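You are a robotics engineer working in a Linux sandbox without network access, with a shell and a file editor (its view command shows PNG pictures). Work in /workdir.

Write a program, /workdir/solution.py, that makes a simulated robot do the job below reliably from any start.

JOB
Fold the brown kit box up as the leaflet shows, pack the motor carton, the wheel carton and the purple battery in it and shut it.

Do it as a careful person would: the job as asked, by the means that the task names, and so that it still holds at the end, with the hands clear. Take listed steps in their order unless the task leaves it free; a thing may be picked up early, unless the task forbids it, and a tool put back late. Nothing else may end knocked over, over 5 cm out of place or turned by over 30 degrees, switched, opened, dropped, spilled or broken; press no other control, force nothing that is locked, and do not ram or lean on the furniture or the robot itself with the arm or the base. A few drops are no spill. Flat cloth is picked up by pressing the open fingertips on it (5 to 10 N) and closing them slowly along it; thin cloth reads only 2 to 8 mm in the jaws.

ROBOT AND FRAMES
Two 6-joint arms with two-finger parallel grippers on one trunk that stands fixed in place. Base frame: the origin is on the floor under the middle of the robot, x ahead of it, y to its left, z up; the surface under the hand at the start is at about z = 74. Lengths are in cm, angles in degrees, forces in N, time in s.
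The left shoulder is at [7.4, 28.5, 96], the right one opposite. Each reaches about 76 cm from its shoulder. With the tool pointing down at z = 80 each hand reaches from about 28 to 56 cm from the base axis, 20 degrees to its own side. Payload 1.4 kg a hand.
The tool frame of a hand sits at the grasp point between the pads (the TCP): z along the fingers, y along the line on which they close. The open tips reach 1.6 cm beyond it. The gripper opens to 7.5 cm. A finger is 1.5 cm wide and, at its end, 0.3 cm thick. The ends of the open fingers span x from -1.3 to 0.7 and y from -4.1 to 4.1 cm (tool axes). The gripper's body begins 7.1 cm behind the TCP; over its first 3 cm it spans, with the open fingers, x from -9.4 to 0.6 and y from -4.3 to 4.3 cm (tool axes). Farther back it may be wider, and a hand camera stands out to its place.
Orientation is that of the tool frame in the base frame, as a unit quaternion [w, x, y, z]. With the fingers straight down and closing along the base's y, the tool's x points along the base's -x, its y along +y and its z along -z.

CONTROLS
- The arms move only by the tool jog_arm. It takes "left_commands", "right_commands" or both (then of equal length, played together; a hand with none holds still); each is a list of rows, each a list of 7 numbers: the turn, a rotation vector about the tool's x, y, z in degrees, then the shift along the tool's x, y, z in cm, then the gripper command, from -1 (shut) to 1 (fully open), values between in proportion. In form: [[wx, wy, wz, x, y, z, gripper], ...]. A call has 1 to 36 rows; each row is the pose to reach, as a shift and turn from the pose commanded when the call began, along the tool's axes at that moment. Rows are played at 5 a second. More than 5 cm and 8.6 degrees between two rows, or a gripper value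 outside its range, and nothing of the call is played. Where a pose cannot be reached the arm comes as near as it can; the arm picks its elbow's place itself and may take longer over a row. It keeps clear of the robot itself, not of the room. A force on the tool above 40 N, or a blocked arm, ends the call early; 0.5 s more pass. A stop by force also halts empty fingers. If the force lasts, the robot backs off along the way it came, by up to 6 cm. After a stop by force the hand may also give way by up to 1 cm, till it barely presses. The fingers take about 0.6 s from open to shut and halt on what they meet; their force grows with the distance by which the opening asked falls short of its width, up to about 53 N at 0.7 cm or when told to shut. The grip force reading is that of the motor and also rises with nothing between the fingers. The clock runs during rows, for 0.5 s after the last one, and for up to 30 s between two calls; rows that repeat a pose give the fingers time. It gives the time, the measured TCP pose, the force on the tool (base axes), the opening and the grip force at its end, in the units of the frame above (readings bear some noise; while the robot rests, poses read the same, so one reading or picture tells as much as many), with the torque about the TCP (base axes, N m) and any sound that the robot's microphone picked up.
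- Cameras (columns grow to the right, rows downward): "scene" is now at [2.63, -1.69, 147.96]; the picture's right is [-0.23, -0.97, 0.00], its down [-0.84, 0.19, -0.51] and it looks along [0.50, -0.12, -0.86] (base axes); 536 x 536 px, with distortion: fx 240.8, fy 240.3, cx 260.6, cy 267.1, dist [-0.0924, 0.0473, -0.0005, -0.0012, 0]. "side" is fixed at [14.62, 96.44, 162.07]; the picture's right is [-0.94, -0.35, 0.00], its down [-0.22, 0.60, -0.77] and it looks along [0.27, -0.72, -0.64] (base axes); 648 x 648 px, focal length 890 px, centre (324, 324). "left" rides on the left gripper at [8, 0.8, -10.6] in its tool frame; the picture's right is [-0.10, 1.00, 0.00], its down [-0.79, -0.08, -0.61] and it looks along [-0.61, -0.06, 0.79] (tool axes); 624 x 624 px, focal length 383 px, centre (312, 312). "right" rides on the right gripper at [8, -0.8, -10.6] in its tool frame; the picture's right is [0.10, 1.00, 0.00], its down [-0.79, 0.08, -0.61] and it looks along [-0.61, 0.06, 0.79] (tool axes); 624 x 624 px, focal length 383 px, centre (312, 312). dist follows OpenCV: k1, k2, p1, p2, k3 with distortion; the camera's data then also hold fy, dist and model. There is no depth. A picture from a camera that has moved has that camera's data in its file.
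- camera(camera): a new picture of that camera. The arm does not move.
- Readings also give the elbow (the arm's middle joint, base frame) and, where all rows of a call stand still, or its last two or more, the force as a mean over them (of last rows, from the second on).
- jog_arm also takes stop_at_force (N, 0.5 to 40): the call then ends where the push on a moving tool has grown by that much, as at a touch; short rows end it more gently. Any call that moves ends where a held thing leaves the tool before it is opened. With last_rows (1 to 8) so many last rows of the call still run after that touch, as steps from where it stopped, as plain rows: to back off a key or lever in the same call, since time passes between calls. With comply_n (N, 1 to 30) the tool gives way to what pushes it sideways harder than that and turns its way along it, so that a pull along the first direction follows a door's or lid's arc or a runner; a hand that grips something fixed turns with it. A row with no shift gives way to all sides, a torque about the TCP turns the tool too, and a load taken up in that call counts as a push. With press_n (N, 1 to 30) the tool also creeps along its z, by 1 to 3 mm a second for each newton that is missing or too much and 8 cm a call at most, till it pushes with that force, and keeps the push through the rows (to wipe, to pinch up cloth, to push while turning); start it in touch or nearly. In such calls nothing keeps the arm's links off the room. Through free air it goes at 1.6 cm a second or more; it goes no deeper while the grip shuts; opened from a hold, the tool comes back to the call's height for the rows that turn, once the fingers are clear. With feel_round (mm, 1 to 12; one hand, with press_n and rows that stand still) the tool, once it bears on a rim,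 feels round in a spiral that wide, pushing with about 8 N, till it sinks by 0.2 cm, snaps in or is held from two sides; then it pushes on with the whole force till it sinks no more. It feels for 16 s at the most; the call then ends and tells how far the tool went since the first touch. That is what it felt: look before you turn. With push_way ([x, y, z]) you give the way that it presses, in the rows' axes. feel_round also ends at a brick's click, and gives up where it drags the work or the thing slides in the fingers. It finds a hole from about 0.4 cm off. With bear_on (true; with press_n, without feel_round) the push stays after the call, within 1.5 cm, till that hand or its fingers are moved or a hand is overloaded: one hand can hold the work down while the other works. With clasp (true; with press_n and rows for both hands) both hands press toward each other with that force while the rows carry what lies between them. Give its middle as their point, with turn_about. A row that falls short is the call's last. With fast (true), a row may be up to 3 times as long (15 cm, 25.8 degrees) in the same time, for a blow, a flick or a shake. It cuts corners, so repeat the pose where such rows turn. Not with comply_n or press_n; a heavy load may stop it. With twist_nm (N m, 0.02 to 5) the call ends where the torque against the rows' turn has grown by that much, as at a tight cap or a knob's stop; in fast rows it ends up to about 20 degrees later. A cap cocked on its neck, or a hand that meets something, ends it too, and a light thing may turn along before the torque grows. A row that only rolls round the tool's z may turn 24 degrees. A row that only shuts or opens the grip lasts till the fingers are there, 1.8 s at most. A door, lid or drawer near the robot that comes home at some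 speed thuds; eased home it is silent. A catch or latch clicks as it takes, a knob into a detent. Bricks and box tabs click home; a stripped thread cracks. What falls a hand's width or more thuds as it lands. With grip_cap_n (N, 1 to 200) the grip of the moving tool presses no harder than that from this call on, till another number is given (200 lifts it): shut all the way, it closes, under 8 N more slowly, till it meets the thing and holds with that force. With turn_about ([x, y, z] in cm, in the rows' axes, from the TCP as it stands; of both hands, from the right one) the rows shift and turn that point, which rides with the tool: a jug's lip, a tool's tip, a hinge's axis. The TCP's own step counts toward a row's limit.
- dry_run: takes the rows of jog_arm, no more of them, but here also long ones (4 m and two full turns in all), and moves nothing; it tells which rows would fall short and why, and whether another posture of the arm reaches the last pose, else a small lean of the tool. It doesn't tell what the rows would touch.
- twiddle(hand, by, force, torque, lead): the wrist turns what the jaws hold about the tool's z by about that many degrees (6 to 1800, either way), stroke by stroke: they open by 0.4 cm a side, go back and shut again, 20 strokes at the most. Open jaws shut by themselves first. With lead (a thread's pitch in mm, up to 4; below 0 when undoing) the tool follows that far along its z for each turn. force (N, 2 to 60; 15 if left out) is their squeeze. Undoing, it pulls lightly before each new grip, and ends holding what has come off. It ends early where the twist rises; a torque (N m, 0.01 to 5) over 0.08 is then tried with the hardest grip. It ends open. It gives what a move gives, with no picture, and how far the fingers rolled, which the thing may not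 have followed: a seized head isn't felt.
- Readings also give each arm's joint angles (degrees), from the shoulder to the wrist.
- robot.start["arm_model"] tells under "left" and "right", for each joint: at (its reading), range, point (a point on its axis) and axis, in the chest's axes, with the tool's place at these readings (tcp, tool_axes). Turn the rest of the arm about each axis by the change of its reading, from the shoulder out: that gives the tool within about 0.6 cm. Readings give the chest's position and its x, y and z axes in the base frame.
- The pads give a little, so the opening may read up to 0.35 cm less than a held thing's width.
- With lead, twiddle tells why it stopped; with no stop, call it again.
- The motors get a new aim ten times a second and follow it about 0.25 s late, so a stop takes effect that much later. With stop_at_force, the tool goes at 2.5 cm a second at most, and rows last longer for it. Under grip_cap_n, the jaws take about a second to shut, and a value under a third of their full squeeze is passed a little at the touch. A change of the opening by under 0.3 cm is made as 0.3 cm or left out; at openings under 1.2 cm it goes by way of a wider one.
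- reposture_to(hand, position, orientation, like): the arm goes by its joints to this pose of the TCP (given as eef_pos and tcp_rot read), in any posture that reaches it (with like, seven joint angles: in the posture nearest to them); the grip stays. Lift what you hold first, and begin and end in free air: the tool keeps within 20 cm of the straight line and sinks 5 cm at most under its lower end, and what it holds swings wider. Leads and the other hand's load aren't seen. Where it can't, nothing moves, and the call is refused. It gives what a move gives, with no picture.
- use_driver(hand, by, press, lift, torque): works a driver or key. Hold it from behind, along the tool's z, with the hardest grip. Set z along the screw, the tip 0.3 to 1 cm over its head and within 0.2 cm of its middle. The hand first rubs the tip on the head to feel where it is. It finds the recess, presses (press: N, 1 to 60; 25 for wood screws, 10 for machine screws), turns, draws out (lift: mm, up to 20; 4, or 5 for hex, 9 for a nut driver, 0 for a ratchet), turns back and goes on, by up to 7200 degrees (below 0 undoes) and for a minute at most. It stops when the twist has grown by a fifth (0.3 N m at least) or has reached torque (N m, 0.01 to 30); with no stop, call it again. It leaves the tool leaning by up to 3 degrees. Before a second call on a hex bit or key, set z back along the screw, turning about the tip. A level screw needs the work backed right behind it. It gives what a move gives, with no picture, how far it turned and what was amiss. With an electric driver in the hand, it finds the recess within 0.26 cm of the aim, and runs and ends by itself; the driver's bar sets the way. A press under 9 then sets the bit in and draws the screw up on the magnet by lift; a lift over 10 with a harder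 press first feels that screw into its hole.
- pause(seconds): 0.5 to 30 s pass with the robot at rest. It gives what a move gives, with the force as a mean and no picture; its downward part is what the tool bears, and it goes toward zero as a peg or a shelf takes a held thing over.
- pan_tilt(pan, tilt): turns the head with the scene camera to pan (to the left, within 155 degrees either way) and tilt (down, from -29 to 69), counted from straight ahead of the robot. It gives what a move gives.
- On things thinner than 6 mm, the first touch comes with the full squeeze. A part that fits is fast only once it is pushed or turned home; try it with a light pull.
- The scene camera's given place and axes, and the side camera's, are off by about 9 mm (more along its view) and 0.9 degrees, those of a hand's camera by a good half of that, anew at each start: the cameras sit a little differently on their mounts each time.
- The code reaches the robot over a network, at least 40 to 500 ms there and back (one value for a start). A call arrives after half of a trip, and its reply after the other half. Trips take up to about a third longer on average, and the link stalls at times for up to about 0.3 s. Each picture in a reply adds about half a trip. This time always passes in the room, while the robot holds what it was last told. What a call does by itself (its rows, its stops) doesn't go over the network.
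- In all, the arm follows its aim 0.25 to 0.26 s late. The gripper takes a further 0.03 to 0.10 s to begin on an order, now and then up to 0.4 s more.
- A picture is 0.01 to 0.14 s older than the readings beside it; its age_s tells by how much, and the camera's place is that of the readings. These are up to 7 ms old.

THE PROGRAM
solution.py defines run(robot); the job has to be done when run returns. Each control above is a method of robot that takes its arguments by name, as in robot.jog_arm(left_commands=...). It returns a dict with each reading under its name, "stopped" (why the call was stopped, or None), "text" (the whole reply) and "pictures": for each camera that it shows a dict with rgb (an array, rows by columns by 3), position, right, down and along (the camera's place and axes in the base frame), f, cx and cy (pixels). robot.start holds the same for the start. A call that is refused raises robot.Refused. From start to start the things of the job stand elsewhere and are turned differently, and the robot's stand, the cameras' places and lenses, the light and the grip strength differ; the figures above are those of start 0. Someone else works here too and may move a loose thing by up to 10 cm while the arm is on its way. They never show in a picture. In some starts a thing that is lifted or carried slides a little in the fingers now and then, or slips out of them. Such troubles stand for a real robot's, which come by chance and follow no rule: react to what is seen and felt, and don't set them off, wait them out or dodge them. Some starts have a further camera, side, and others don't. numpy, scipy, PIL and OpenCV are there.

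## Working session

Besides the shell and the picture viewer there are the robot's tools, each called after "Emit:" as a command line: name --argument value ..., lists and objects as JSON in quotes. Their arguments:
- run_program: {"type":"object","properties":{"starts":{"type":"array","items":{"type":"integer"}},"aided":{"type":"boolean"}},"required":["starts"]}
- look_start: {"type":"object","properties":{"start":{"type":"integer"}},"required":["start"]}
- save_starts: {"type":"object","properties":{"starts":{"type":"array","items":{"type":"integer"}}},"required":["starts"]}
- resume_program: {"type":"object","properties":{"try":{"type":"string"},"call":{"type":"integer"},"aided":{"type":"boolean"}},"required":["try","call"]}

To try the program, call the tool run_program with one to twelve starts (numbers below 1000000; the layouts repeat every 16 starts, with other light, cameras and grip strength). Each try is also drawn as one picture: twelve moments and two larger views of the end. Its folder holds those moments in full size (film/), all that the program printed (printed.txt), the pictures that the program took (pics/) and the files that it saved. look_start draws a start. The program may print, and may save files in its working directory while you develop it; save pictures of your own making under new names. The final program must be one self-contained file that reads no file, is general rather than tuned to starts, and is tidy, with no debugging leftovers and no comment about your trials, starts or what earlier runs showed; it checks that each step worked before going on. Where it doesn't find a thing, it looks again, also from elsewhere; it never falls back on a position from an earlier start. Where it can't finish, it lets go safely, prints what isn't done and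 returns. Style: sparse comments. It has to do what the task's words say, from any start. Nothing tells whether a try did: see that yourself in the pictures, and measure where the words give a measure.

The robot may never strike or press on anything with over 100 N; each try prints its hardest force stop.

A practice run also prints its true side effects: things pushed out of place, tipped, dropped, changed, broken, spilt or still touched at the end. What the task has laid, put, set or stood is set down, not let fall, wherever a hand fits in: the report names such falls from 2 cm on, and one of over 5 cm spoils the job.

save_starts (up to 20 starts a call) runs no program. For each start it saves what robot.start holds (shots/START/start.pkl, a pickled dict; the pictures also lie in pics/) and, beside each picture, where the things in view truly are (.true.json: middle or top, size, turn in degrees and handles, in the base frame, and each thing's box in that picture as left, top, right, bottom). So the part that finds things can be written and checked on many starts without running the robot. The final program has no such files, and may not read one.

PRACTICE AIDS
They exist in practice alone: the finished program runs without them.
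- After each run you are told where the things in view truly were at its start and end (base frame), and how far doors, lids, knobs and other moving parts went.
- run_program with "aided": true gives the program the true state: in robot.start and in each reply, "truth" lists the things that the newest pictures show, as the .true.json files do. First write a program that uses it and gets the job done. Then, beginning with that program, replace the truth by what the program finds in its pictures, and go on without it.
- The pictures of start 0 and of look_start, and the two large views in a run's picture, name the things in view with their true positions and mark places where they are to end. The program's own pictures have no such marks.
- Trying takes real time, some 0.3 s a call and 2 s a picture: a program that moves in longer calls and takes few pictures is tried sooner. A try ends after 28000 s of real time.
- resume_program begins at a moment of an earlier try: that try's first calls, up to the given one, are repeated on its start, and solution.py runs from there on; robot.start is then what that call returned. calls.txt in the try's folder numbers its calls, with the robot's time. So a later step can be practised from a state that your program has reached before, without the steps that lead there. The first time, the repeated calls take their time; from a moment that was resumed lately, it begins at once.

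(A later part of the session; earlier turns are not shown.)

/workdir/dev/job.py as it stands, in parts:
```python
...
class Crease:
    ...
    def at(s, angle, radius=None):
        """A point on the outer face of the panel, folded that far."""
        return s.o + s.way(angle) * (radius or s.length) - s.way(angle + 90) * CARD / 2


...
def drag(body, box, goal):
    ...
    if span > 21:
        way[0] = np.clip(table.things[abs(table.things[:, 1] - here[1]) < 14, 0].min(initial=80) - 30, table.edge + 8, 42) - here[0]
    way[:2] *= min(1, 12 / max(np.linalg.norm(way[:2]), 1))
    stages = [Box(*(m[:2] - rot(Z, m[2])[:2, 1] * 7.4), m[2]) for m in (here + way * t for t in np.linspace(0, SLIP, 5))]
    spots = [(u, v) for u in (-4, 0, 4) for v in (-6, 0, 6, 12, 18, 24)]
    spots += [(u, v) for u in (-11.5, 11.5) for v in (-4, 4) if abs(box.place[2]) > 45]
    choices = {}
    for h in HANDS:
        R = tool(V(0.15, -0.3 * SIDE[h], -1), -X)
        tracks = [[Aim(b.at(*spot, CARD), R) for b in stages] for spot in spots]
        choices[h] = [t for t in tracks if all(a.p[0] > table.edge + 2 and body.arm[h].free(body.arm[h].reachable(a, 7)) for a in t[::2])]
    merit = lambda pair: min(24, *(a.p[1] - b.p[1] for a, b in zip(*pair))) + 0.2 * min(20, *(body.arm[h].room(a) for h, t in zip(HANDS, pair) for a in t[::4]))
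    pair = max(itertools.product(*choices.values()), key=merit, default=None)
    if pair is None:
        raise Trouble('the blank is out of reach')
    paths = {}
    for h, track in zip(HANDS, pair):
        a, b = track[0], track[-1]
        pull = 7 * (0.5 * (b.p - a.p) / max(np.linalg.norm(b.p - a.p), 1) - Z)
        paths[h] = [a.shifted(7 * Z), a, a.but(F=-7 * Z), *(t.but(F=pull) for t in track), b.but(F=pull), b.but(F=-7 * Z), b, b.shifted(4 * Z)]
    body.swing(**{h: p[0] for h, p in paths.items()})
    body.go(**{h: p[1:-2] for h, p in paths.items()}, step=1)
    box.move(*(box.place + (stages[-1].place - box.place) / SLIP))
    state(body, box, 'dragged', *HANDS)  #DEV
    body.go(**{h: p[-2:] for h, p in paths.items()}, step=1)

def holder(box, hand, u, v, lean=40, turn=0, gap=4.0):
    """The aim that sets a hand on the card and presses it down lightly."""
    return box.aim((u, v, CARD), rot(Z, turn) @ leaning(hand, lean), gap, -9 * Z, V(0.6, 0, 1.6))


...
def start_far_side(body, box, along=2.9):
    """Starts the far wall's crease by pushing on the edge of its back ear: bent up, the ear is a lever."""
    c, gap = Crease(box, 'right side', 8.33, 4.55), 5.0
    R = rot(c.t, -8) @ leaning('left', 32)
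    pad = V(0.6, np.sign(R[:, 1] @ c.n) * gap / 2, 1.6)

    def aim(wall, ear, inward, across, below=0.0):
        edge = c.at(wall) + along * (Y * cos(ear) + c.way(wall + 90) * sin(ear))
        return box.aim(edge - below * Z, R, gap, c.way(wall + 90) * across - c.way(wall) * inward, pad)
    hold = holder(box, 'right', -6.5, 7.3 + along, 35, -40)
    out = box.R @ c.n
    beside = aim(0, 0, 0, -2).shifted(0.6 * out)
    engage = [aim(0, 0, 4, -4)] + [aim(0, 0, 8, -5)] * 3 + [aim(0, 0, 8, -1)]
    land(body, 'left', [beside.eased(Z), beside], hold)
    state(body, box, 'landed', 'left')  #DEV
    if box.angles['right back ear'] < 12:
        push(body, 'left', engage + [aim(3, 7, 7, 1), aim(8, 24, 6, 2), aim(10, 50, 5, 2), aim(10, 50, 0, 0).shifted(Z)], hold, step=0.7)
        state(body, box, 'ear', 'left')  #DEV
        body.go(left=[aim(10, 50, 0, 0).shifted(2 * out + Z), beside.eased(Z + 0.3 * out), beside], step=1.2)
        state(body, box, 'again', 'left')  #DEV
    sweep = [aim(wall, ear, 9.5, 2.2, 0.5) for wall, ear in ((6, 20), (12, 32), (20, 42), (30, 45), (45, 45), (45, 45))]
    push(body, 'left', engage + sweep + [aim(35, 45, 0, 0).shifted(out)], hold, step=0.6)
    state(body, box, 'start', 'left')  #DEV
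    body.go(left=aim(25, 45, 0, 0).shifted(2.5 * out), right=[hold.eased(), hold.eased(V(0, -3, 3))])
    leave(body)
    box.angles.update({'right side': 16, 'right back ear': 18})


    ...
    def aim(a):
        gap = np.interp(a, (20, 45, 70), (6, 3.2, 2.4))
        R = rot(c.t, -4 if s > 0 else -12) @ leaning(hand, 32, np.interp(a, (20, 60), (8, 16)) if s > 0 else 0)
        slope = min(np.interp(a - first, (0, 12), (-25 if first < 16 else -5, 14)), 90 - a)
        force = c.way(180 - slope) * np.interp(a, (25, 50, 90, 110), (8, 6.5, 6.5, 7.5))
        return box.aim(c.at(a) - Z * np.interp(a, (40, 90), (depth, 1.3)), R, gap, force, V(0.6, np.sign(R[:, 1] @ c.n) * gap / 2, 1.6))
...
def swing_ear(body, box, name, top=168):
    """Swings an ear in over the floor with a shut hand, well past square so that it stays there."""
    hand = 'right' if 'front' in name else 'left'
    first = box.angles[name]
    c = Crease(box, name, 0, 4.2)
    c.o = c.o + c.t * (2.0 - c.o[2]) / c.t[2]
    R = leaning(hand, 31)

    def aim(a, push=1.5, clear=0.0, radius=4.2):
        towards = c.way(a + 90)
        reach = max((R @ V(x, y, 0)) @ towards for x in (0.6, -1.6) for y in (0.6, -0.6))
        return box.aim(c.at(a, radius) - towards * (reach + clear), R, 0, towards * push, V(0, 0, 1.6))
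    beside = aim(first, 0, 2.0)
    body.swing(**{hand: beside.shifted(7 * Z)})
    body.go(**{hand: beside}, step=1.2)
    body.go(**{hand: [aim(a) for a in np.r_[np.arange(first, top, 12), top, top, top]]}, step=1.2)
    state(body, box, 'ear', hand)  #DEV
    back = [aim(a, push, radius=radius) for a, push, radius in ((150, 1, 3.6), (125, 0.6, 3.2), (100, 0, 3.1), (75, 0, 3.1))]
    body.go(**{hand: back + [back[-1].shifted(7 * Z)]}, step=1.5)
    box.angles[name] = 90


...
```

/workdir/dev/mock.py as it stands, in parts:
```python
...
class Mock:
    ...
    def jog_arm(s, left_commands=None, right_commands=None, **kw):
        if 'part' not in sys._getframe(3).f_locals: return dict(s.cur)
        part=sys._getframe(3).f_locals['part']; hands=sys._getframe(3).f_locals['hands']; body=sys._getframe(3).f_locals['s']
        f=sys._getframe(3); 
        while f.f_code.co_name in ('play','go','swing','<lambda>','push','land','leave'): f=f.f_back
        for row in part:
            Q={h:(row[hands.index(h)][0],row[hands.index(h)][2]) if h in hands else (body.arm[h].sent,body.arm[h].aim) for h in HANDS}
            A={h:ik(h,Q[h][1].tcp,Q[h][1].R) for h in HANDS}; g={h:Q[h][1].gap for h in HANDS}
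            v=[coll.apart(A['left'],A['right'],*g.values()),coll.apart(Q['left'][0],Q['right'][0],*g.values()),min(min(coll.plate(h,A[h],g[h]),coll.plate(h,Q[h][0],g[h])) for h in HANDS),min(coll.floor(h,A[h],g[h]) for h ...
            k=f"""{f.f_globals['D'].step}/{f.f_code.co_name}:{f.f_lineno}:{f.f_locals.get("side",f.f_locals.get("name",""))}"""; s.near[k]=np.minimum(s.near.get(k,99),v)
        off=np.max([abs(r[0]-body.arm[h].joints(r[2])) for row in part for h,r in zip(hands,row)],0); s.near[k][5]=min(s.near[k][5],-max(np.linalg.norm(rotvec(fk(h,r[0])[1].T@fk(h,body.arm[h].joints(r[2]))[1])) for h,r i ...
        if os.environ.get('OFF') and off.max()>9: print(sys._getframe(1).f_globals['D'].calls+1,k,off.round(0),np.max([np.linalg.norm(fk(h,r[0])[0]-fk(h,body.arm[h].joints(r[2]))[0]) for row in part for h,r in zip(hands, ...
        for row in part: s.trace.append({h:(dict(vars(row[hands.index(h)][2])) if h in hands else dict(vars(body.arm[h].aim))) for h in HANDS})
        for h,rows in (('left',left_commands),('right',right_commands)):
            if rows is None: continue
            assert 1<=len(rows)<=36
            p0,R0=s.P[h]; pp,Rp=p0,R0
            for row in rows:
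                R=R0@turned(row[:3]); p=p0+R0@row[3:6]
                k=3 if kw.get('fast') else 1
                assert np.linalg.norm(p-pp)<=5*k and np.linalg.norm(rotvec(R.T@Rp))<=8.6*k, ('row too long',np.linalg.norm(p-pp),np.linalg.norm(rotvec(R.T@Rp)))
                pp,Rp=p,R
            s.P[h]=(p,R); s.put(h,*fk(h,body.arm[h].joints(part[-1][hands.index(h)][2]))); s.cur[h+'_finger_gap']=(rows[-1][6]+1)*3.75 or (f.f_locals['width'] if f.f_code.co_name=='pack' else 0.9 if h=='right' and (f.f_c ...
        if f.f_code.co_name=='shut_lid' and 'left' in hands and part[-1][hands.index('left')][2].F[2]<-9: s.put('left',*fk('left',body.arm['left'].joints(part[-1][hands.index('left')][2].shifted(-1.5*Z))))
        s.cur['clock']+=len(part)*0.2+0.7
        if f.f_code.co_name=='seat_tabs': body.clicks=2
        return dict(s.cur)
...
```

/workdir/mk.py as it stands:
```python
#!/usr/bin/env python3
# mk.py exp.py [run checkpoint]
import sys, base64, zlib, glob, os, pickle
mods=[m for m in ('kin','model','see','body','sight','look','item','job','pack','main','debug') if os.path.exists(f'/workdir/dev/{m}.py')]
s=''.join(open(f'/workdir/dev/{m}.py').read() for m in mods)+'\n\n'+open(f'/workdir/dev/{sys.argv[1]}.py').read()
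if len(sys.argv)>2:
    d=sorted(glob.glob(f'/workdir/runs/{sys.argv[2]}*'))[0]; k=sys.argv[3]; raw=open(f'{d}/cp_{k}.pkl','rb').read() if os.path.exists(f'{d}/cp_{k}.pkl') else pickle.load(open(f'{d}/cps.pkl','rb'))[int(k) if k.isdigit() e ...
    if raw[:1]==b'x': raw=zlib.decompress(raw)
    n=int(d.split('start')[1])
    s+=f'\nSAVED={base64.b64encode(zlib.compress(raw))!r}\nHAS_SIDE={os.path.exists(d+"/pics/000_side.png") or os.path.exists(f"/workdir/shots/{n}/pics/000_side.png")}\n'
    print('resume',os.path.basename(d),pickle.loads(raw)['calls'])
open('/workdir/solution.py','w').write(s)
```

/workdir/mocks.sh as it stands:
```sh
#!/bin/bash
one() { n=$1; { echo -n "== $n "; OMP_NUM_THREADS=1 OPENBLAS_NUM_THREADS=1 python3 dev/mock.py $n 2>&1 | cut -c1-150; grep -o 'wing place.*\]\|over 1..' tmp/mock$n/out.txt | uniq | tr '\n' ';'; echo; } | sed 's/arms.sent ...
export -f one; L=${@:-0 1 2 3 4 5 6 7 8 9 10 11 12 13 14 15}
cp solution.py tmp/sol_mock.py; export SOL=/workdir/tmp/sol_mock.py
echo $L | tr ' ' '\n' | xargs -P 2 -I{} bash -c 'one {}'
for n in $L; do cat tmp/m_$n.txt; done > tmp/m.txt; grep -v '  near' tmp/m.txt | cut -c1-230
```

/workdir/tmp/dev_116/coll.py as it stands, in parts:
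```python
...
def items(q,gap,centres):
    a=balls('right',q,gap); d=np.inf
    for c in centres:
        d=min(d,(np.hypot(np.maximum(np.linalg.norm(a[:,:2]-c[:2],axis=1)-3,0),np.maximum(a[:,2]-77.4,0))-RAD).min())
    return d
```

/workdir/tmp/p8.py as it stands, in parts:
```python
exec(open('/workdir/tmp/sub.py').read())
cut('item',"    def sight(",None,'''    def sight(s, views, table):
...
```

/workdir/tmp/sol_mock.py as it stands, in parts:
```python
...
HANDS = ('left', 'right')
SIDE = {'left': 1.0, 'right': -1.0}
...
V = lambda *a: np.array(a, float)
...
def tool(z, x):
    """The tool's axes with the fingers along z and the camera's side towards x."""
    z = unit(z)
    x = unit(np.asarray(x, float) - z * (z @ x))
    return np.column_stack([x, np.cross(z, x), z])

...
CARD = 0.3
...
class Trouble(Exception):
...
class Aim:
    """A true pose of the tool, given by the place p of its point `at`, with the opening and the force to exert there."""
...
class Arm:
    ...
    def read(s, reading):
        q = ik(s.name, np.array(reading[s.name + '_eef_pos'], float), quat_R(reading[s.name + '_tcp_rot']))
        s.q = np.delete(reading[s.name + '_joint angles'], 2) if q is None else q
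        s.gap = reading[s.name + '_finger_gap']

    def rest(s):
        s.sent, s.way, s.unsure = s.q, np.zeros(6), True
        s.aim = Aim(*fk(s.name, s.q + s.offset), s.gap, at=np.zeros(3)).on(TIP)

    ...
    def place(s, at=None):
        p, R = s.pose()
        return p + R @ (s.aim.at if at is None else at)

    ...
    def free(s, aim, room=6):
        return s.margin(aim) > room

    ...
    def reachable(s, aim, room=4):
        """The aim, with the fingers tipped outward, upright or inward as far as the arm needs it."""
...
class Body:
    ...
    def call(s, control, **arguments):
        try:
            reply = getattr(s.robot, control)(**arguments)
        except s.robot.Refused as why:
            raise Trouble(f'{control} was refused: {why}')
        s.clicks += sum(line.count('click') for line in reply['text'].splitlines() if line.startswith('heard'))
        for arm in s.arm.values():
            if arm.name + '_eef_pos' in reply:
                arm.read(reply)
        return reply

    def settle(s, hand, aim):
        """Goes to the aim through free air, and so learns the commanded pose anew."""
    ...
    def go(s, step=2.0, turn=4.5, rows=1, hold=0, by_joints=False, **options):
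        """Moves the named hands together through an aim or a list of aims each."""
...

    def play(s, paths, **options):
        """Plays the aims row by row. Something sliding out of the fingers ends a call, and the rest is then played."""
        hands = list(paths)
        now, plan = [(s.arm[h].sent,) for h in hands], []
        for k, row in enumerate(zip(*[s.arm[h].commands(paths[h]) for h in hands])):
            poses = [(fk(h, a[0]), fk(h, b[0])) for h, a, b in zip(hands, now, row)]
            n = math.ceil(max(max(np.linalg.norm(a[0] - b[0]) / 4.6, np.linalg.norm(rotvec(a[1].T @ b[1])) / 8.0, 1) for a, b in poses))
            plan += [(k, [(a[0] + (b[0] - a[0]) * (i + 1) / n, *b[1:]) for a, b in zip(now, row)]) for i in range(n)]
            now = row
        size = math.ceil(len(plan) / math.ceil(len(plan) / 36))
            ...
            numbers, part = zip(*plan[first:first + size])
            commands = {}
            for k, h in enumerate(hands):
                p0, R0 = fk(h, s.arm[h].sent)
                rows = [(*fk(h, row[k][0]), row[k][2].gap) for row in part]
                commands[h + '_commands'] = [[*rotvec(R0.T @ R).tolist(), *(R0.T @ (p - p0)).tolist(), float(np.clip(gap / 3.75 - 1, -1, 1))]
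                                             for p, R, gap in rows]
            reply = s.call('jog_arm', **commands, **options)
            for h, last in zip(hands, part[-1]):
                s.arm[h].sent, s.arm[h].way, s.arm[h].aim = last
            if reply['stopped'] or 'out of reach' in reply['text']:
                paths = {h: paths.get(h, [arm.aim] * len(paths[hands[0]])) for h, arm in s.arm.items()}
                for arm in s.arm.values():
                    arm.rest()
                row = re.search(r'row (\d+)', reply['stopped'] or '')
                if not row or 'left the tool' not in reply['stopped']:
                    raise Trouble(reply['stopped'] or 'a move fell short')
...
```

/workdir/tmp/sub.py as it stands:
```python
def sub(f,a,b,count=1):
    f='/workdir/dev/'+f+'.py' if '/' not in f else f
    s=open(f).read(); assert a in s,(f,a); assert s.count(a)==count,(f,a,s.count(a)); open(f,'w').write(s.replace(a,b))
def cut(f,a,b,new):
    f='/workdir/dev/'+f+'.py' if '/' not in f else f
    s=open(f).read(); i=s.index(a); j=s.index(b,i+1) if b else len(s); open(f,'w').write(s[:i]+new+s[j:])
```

```bash
cd /workdir && cat > tmp/ed.py <<'EOF'
exec(open('tmp/sub.py').read())
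sub('job', "hold = holder(box, 'right', -6.5, 7.3 + along, 35, -40)", "hold = holder(box, 'right', -6.5, 7.3 + along, 37, np.interp(box.place[0], (32, 38), (-17, -40)))")
sub('job', "body.go(**{hand: [aim(a) for a in np.r_[np.arange(first, top, 12), top, top, top]]}, step=1.2)",
 "body.go(**{hand: [aim(first, 0, clear) for clear in (1.7, 1.3, 0.7)] + [aim(a) for a in np.r_[np.arange(first, top, 12), top, top, top]]}, step=1.2)")
sub('body', '''    def play(s, paths, **options):
        """Plays the aims row by row. Something sliding out of the fingers ends a call, and the rest is then played."""''',
'''    def play(s, paths, spare=2.0, **options):
        """Plays the aims row by row. If a call ends at card sliding out of the fingers or at a row that falls a little short, the rest follows."""''')
cut('body', "            for h, last in zip(hands, part[-1]):", "        return reply\n\n    def swing", '''            slid = re.findall(r'row (\\d+).*left the tool', reply['stopped'] or '')
            short = np.array(re.findall(r'row (\\d+):[^)]*short by ([\\d.]+) cm and ([\\d.]+)', reply['text']), float).reshape(-1, 3)
            last = int(min([len(part), *map(int, slid), *short[:, 0]])) - 1
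            for h, row in zip(hands, part[last]):
                s.arm[h].sent, s.arm[h].way, s.arm[h].aim = row
                s.arm[h].unsure |= bool(short.size)
            spare -= np.maximum(short[:, 1], 0.2 + short[:, 2] / 8).sum() if short.size else 9 * ('out of reach' in reply['text'])
            if reply['stopped'] or spare < 0:
                paths = {h: paths.get(h, [arm.aim] * len(paths[hands[0]])) for h, arm in s.arm.items()}
                for arm in s.arm.values():
                    arm.rest()
                if spare < 0 or not slid:
                    raise Trouble(reply['stopped'] or 'a move fell short')
            if slid or short.size:
                return s.play({h: p[numbers[last] + 1:] or p[-1:] for h, p in paths.items()}, spare, **options)
''')
sub('dev/mock.py', "if f.f_code.co_name=='shut_lid' and", "if f.f_code.co_name in ('shut_lid','press_lid') and")
EOF
python3 tmp/ed.py && ./mk.py e54 && time ./mocks.sh 8 9 4 13 0 5 && cat tmp/m.txt | cut -c1-170 | head -70
```

```text
== 8 mock ok 857
over 150;over 154;wing place left [38.  6.  0. 10. 96.  0.];wing place right [ 35.   6.  18.   0. 106.   0.];
== 9 mock ok 846
over 150;over 154;wing place left [36.  6.  9. 10. 95.  0.];wing place right [ 36.   6.  18.   0. 110.  95.];
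== 4 mock ok 827
over 150;over 154;wing place left [39.  6.  0. 10. 97.  0.];wing place right [ 39.   6.  18.   0. 108.   0.];
== 13 mock ok 840
over 150;over 154;wing place left [38.  6.  0. 10. 97.  0.];wing place right [ 38.   6.  18.   0. 108.   0.];
== 0 mock ok 833
over 150;over 154;wing place left [40.  6.  0. 10. 97.  0.];wing place right [ 40.   6.  18.   0. 108.   0.];
== 5 mock ok 855
over 150;over 154;wing place left [45.  6.  9. 10. 99.  0.];wing place right [ 45.   6.  18.   0. 110. 100.];
== 8 mock ok 857
  near drag/drag:1210:  [27.4 27.1  0.6 12.6 11.9 -1.7 13.7]
  near drag/drag:1211:  [27.1 27.3 -1.   5.2 41.3 -6.  16.6]
  near drag/drag:1214:  [27.1 27.   0.6  5.2 47.  -1.6 19.1]
  near start far side/start_far_side:1254:  [  9.6   6.9  -0.2   2.9  30.2 -13.9  31. ]
  near start far side/start_far_side:1259:  [  7.4   3.7  -0.2   2.9  30.2 -13.9  31. ]
  near bend side right/bend_side:1333:right  [11.3 11.5 -0.1  2.5 15.7 -7.3 21. ]
  near bend side right/bend_side:1337:right  [11.3 11.5 -0.1  2.5 15.7 -0.7 21. ]
  near start near side/start_near_side:1371:  [ 9.2 10.   0.9  5.9 42.  -0.8 21.4]
  near start near side/start_near_side:1372:  [13.4 14.2  0.9  8.1 40.3 -1.2 22.4]
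  near start near side/let_go:1354:  [15.3 15.   0.9  8.1 36.9 -1.7 22.4]
  near raise side left/raise_side:1282:left  [ 7.4  7.8  1.   2.7 23.7 -6.9 20.6]
  near bend side left/bend_side:1333:left  [22.4 23.   5.3  0.4 18.5 -3.4 11.3]
  near bend side left/bend_side:1337:left  [22.4 23.1  5.3  0.4 18.5 -1.5 11.3]
  near shut lid/press_lid:1757:  [  9.5  12.4   0.1   9.4  30.5 -14.3  16.5]
  near shut lid/press_lid:1759:  [ 9.5  9.2  0.9  9.4 31.1 -1.4 16.5]
over 150;over 154;wing place left [38.  6.  0. 10. 96.  0.];wing place right [ 35.   6.  18.   0. 106.   0.];
== 9 mock ok 846
  near drag/drag:1210:  [27.4 26.9  0.3 12.6 10.9 -1.4 10.3]
  near drag/drag:1211:  [26.8 26.8 -0.5  4.3 41.4 -7.4 12. ]
  near drag/drag:1214:  [26.8 26.5  0.6  5.6 49.9 -1.4 12.1]
  near start far side/start_far_side:1254:  [  9.6   7.1   0.7   2.9  22.9 -14.4  22.6]
  near start far side/start_far_side:1259:  [  7.4   3.2   0.7   2.9  22.9 -14.4  22.6]
  near bend side right/bend_side:1333:right  [ 9.8  9.7  0.9  2.5  9.8 -7.9 17.5]
  near bend side right/bend_side:1337:right  [ 9.8  9.7  0.9  2.5  9.8 -0.7 17.5]
  near bend side left/bend_side:1333:left  [22.3 23.1  6.3  0.2  4.4 -3.6  4.2]
  near bend side left/bend_side:1337:left  [22.3 23.2  6.3  0.2  4.4 -1.4  4.2]
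  near start front/start_front:1424:  [ 13.7  13.8  13.3   3.1  25.9 -12.1  -0.1]
  near start front/start_front:1426:  [  3.8   8.   12.7   3.1  25.5 -17.1  -0.1]
  near start front/start_front:1428:  [  3.8   8.   12.7   3.1  25.5 -17.1  -0.1]
  near start front/start_front:1429:  [ 8.8  9.2 13.   3.1 36.6 -0.7 -0.1]
  near roll front/take_views:1032:  [ 8.8  9.4 10.3 13.2  2.5 -1.5 18. ]
over 150;over 154;wing place left [36.  6.  9. 10. 95.  0.];wing place right [ 36.   6.  18.   0. 110.  95.];
== 4 mock ok 827
  near drag/drag:1210:  [26.8 26.5  0.6 12.6 11.8 -1.7 10.6]
  near drag/drag:1211:  [26.8 26.4  0.5  5.6 47.9 -7.2 11.6]
  near bend side right/bend_side:1333:right  [11.8 12.6  0.4  2.5 16.3 -7.4 16.8]
  near bend side right/bend_side:1337:right  [11.8 13.2  0.4  2.5 16.3 -0.7 16.8]
  near bend side left/bend_side:1333:left  [22.4 23.   5.8  0.2 17.5 -3.4  5.3]
  near bend side left/bend_side:1337:left  [22.4 23.1  5.7  0.2 17.5 -1.6  5.3]
over 150;over 154;wing place left [39.  6.  0. 10. 97.  0.];wing place right [ 39.   6.  18.   0. 108.   0.];
== 13 mock ok 840
  near drag/drag:1210:  [27.6 27.1  0.2 12.6 11.5 -1.7 14.4]
  near drag/drag:1211:  [27.1 26.8  0.   4.6 43.2 -7.3 16.7]
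  near bend side right/bend_side:1333:right  [12.  12.6  0.4  2.5 16.3 -7.4 17.3]
  near bend side right/bend_side:1337:right  [12.  12.6  0.4  2.5 16.3 -0.7 17.3]
  near bend side left/bend_side:1333:left  [22.5 23.1  7.3  0.2  8.7 -3.3 10.9]
  near bend side left/bend_side:1337:left  [22.5 23.2  7.2  0.2  8.7 -1.8 10.9]
over 150;over 154;wing place left [38.  6.  0. 10. 97.  0.];wing place right [ 38.   6.  18.   0. 108.   0.];
== 0 mock ok 833
  near bend side left/bend_side:1333:left  [21.8 22.3  8.3  0.2 11.5 -3.5 17.3]
  near bend side left/bend_side:1337:left  [21.8 22.5  8.8  0.2 11.5 -2.6 17.3]
over 150;over 154;wing place left [40.  6.  0. 10. 97.  0.];wing place right [ 40.   6.  18.   0. 108.   0.];
== 5 mock ok 855
  near bend side left/bend_side:1333:left  [20.3 21.  10.9  0.2  8.5 -4.2 11.7]
  near bend side left/bend_side:1337:left  [20.3 21.  11.3  0.2  8.5 -2.3 11.7]
over 150;over 154;wing place left [45.  6.  9. 10. 99.  0.];wing place right [ 45.   6.  18.   0. 110. 100.];
real	1m17.506s
user	2m31.330s
sys	0m0.811s
```

```bash
cd /workdir && cat > tmp/ed.py <<'EOF'
exec(open('tmp/sub.py').read())
cut('job', "        R = tool(V(0.15, -0.3 * SIDE[h], -1), -X)", "        a, b = track[0], track[-1]", '''        arm, R = body.arm[h], tool(V(0.15, -0.3 * SIDE[h], -1), -X)
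        tracks = [[Aim(b.at(*spot, CARD), R) for b in stages] for spot in spots]
        choices[h] = [(t, min(20, *map(arm.margin, t[::4]))) for t in tracks
                      if all(a.p[0] > table.edge + 2 and arm.free(arm.reachable(a, 7)) for a in t[::2])]
    merit = lambda left, right: min(24, *(a.p[1] - b.p[1] for a, b in zip(left[0], right[0]))) + 0.2 * max(min(left[1], right[1]), -30)
    pair = max(itertools.product(*choices.values()), key=lambda p: merit(*p), default=None)
    if pair is None:
        raise Trouble('the blank is out of reach')
    paths = {}
    for h, (track, _) in zip(HANDS, pair):
''')
EOF
python3 tmp/ed.py && ./mk.py e54 && time ./mocks.sh 8 9 13 15 7 14 && grep 'drag' tmp/m.txt | cut -c1-170 | head -70
```

```text
== 8 mock ok 856
over 150;over 154;wing place left [38.  6.  0. 10. 96.  0.];wing place right [ 35.   6.  18.   0. 106.   0.];
== 9 mock ok 845
over 150;over 154;wing place left [36.  6.  9. 10. 95.  0.];wing place right [ 36.   6.  18.   0. 110.  95.];
== 13 mock ok 840
over 150;over 154;wing place left [38.  6.  0. 10. 97.  0.];wing place right [ 38.   6.  18.   0. 108.   0.];
== 15 mock ok 874
over 150;over 154;wing place left [41.  6. 18. 10. 96.  0.];wing place right [ 41.   6.  18.   0. 112. 112.];
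== 7 mock ok 813
over 150;over 154;wing place left [39.  6.  0. 10. 97.  0.];wing place right [ 39.   6.  18.   0. 108.   0.];
== 14 mock ok 870
over 150;over 154;wing place left [44.  6.  9.  0. 98.  0.];wing place right [ 44.   6.  18.   0. 110. 100.];
  near drag/drag:1212:  [27.1 26.4  1.   5.2  6.3 -5.4 15. ]
real	1m21.266s
user	2m34.349s
sys	0m0.672s
```

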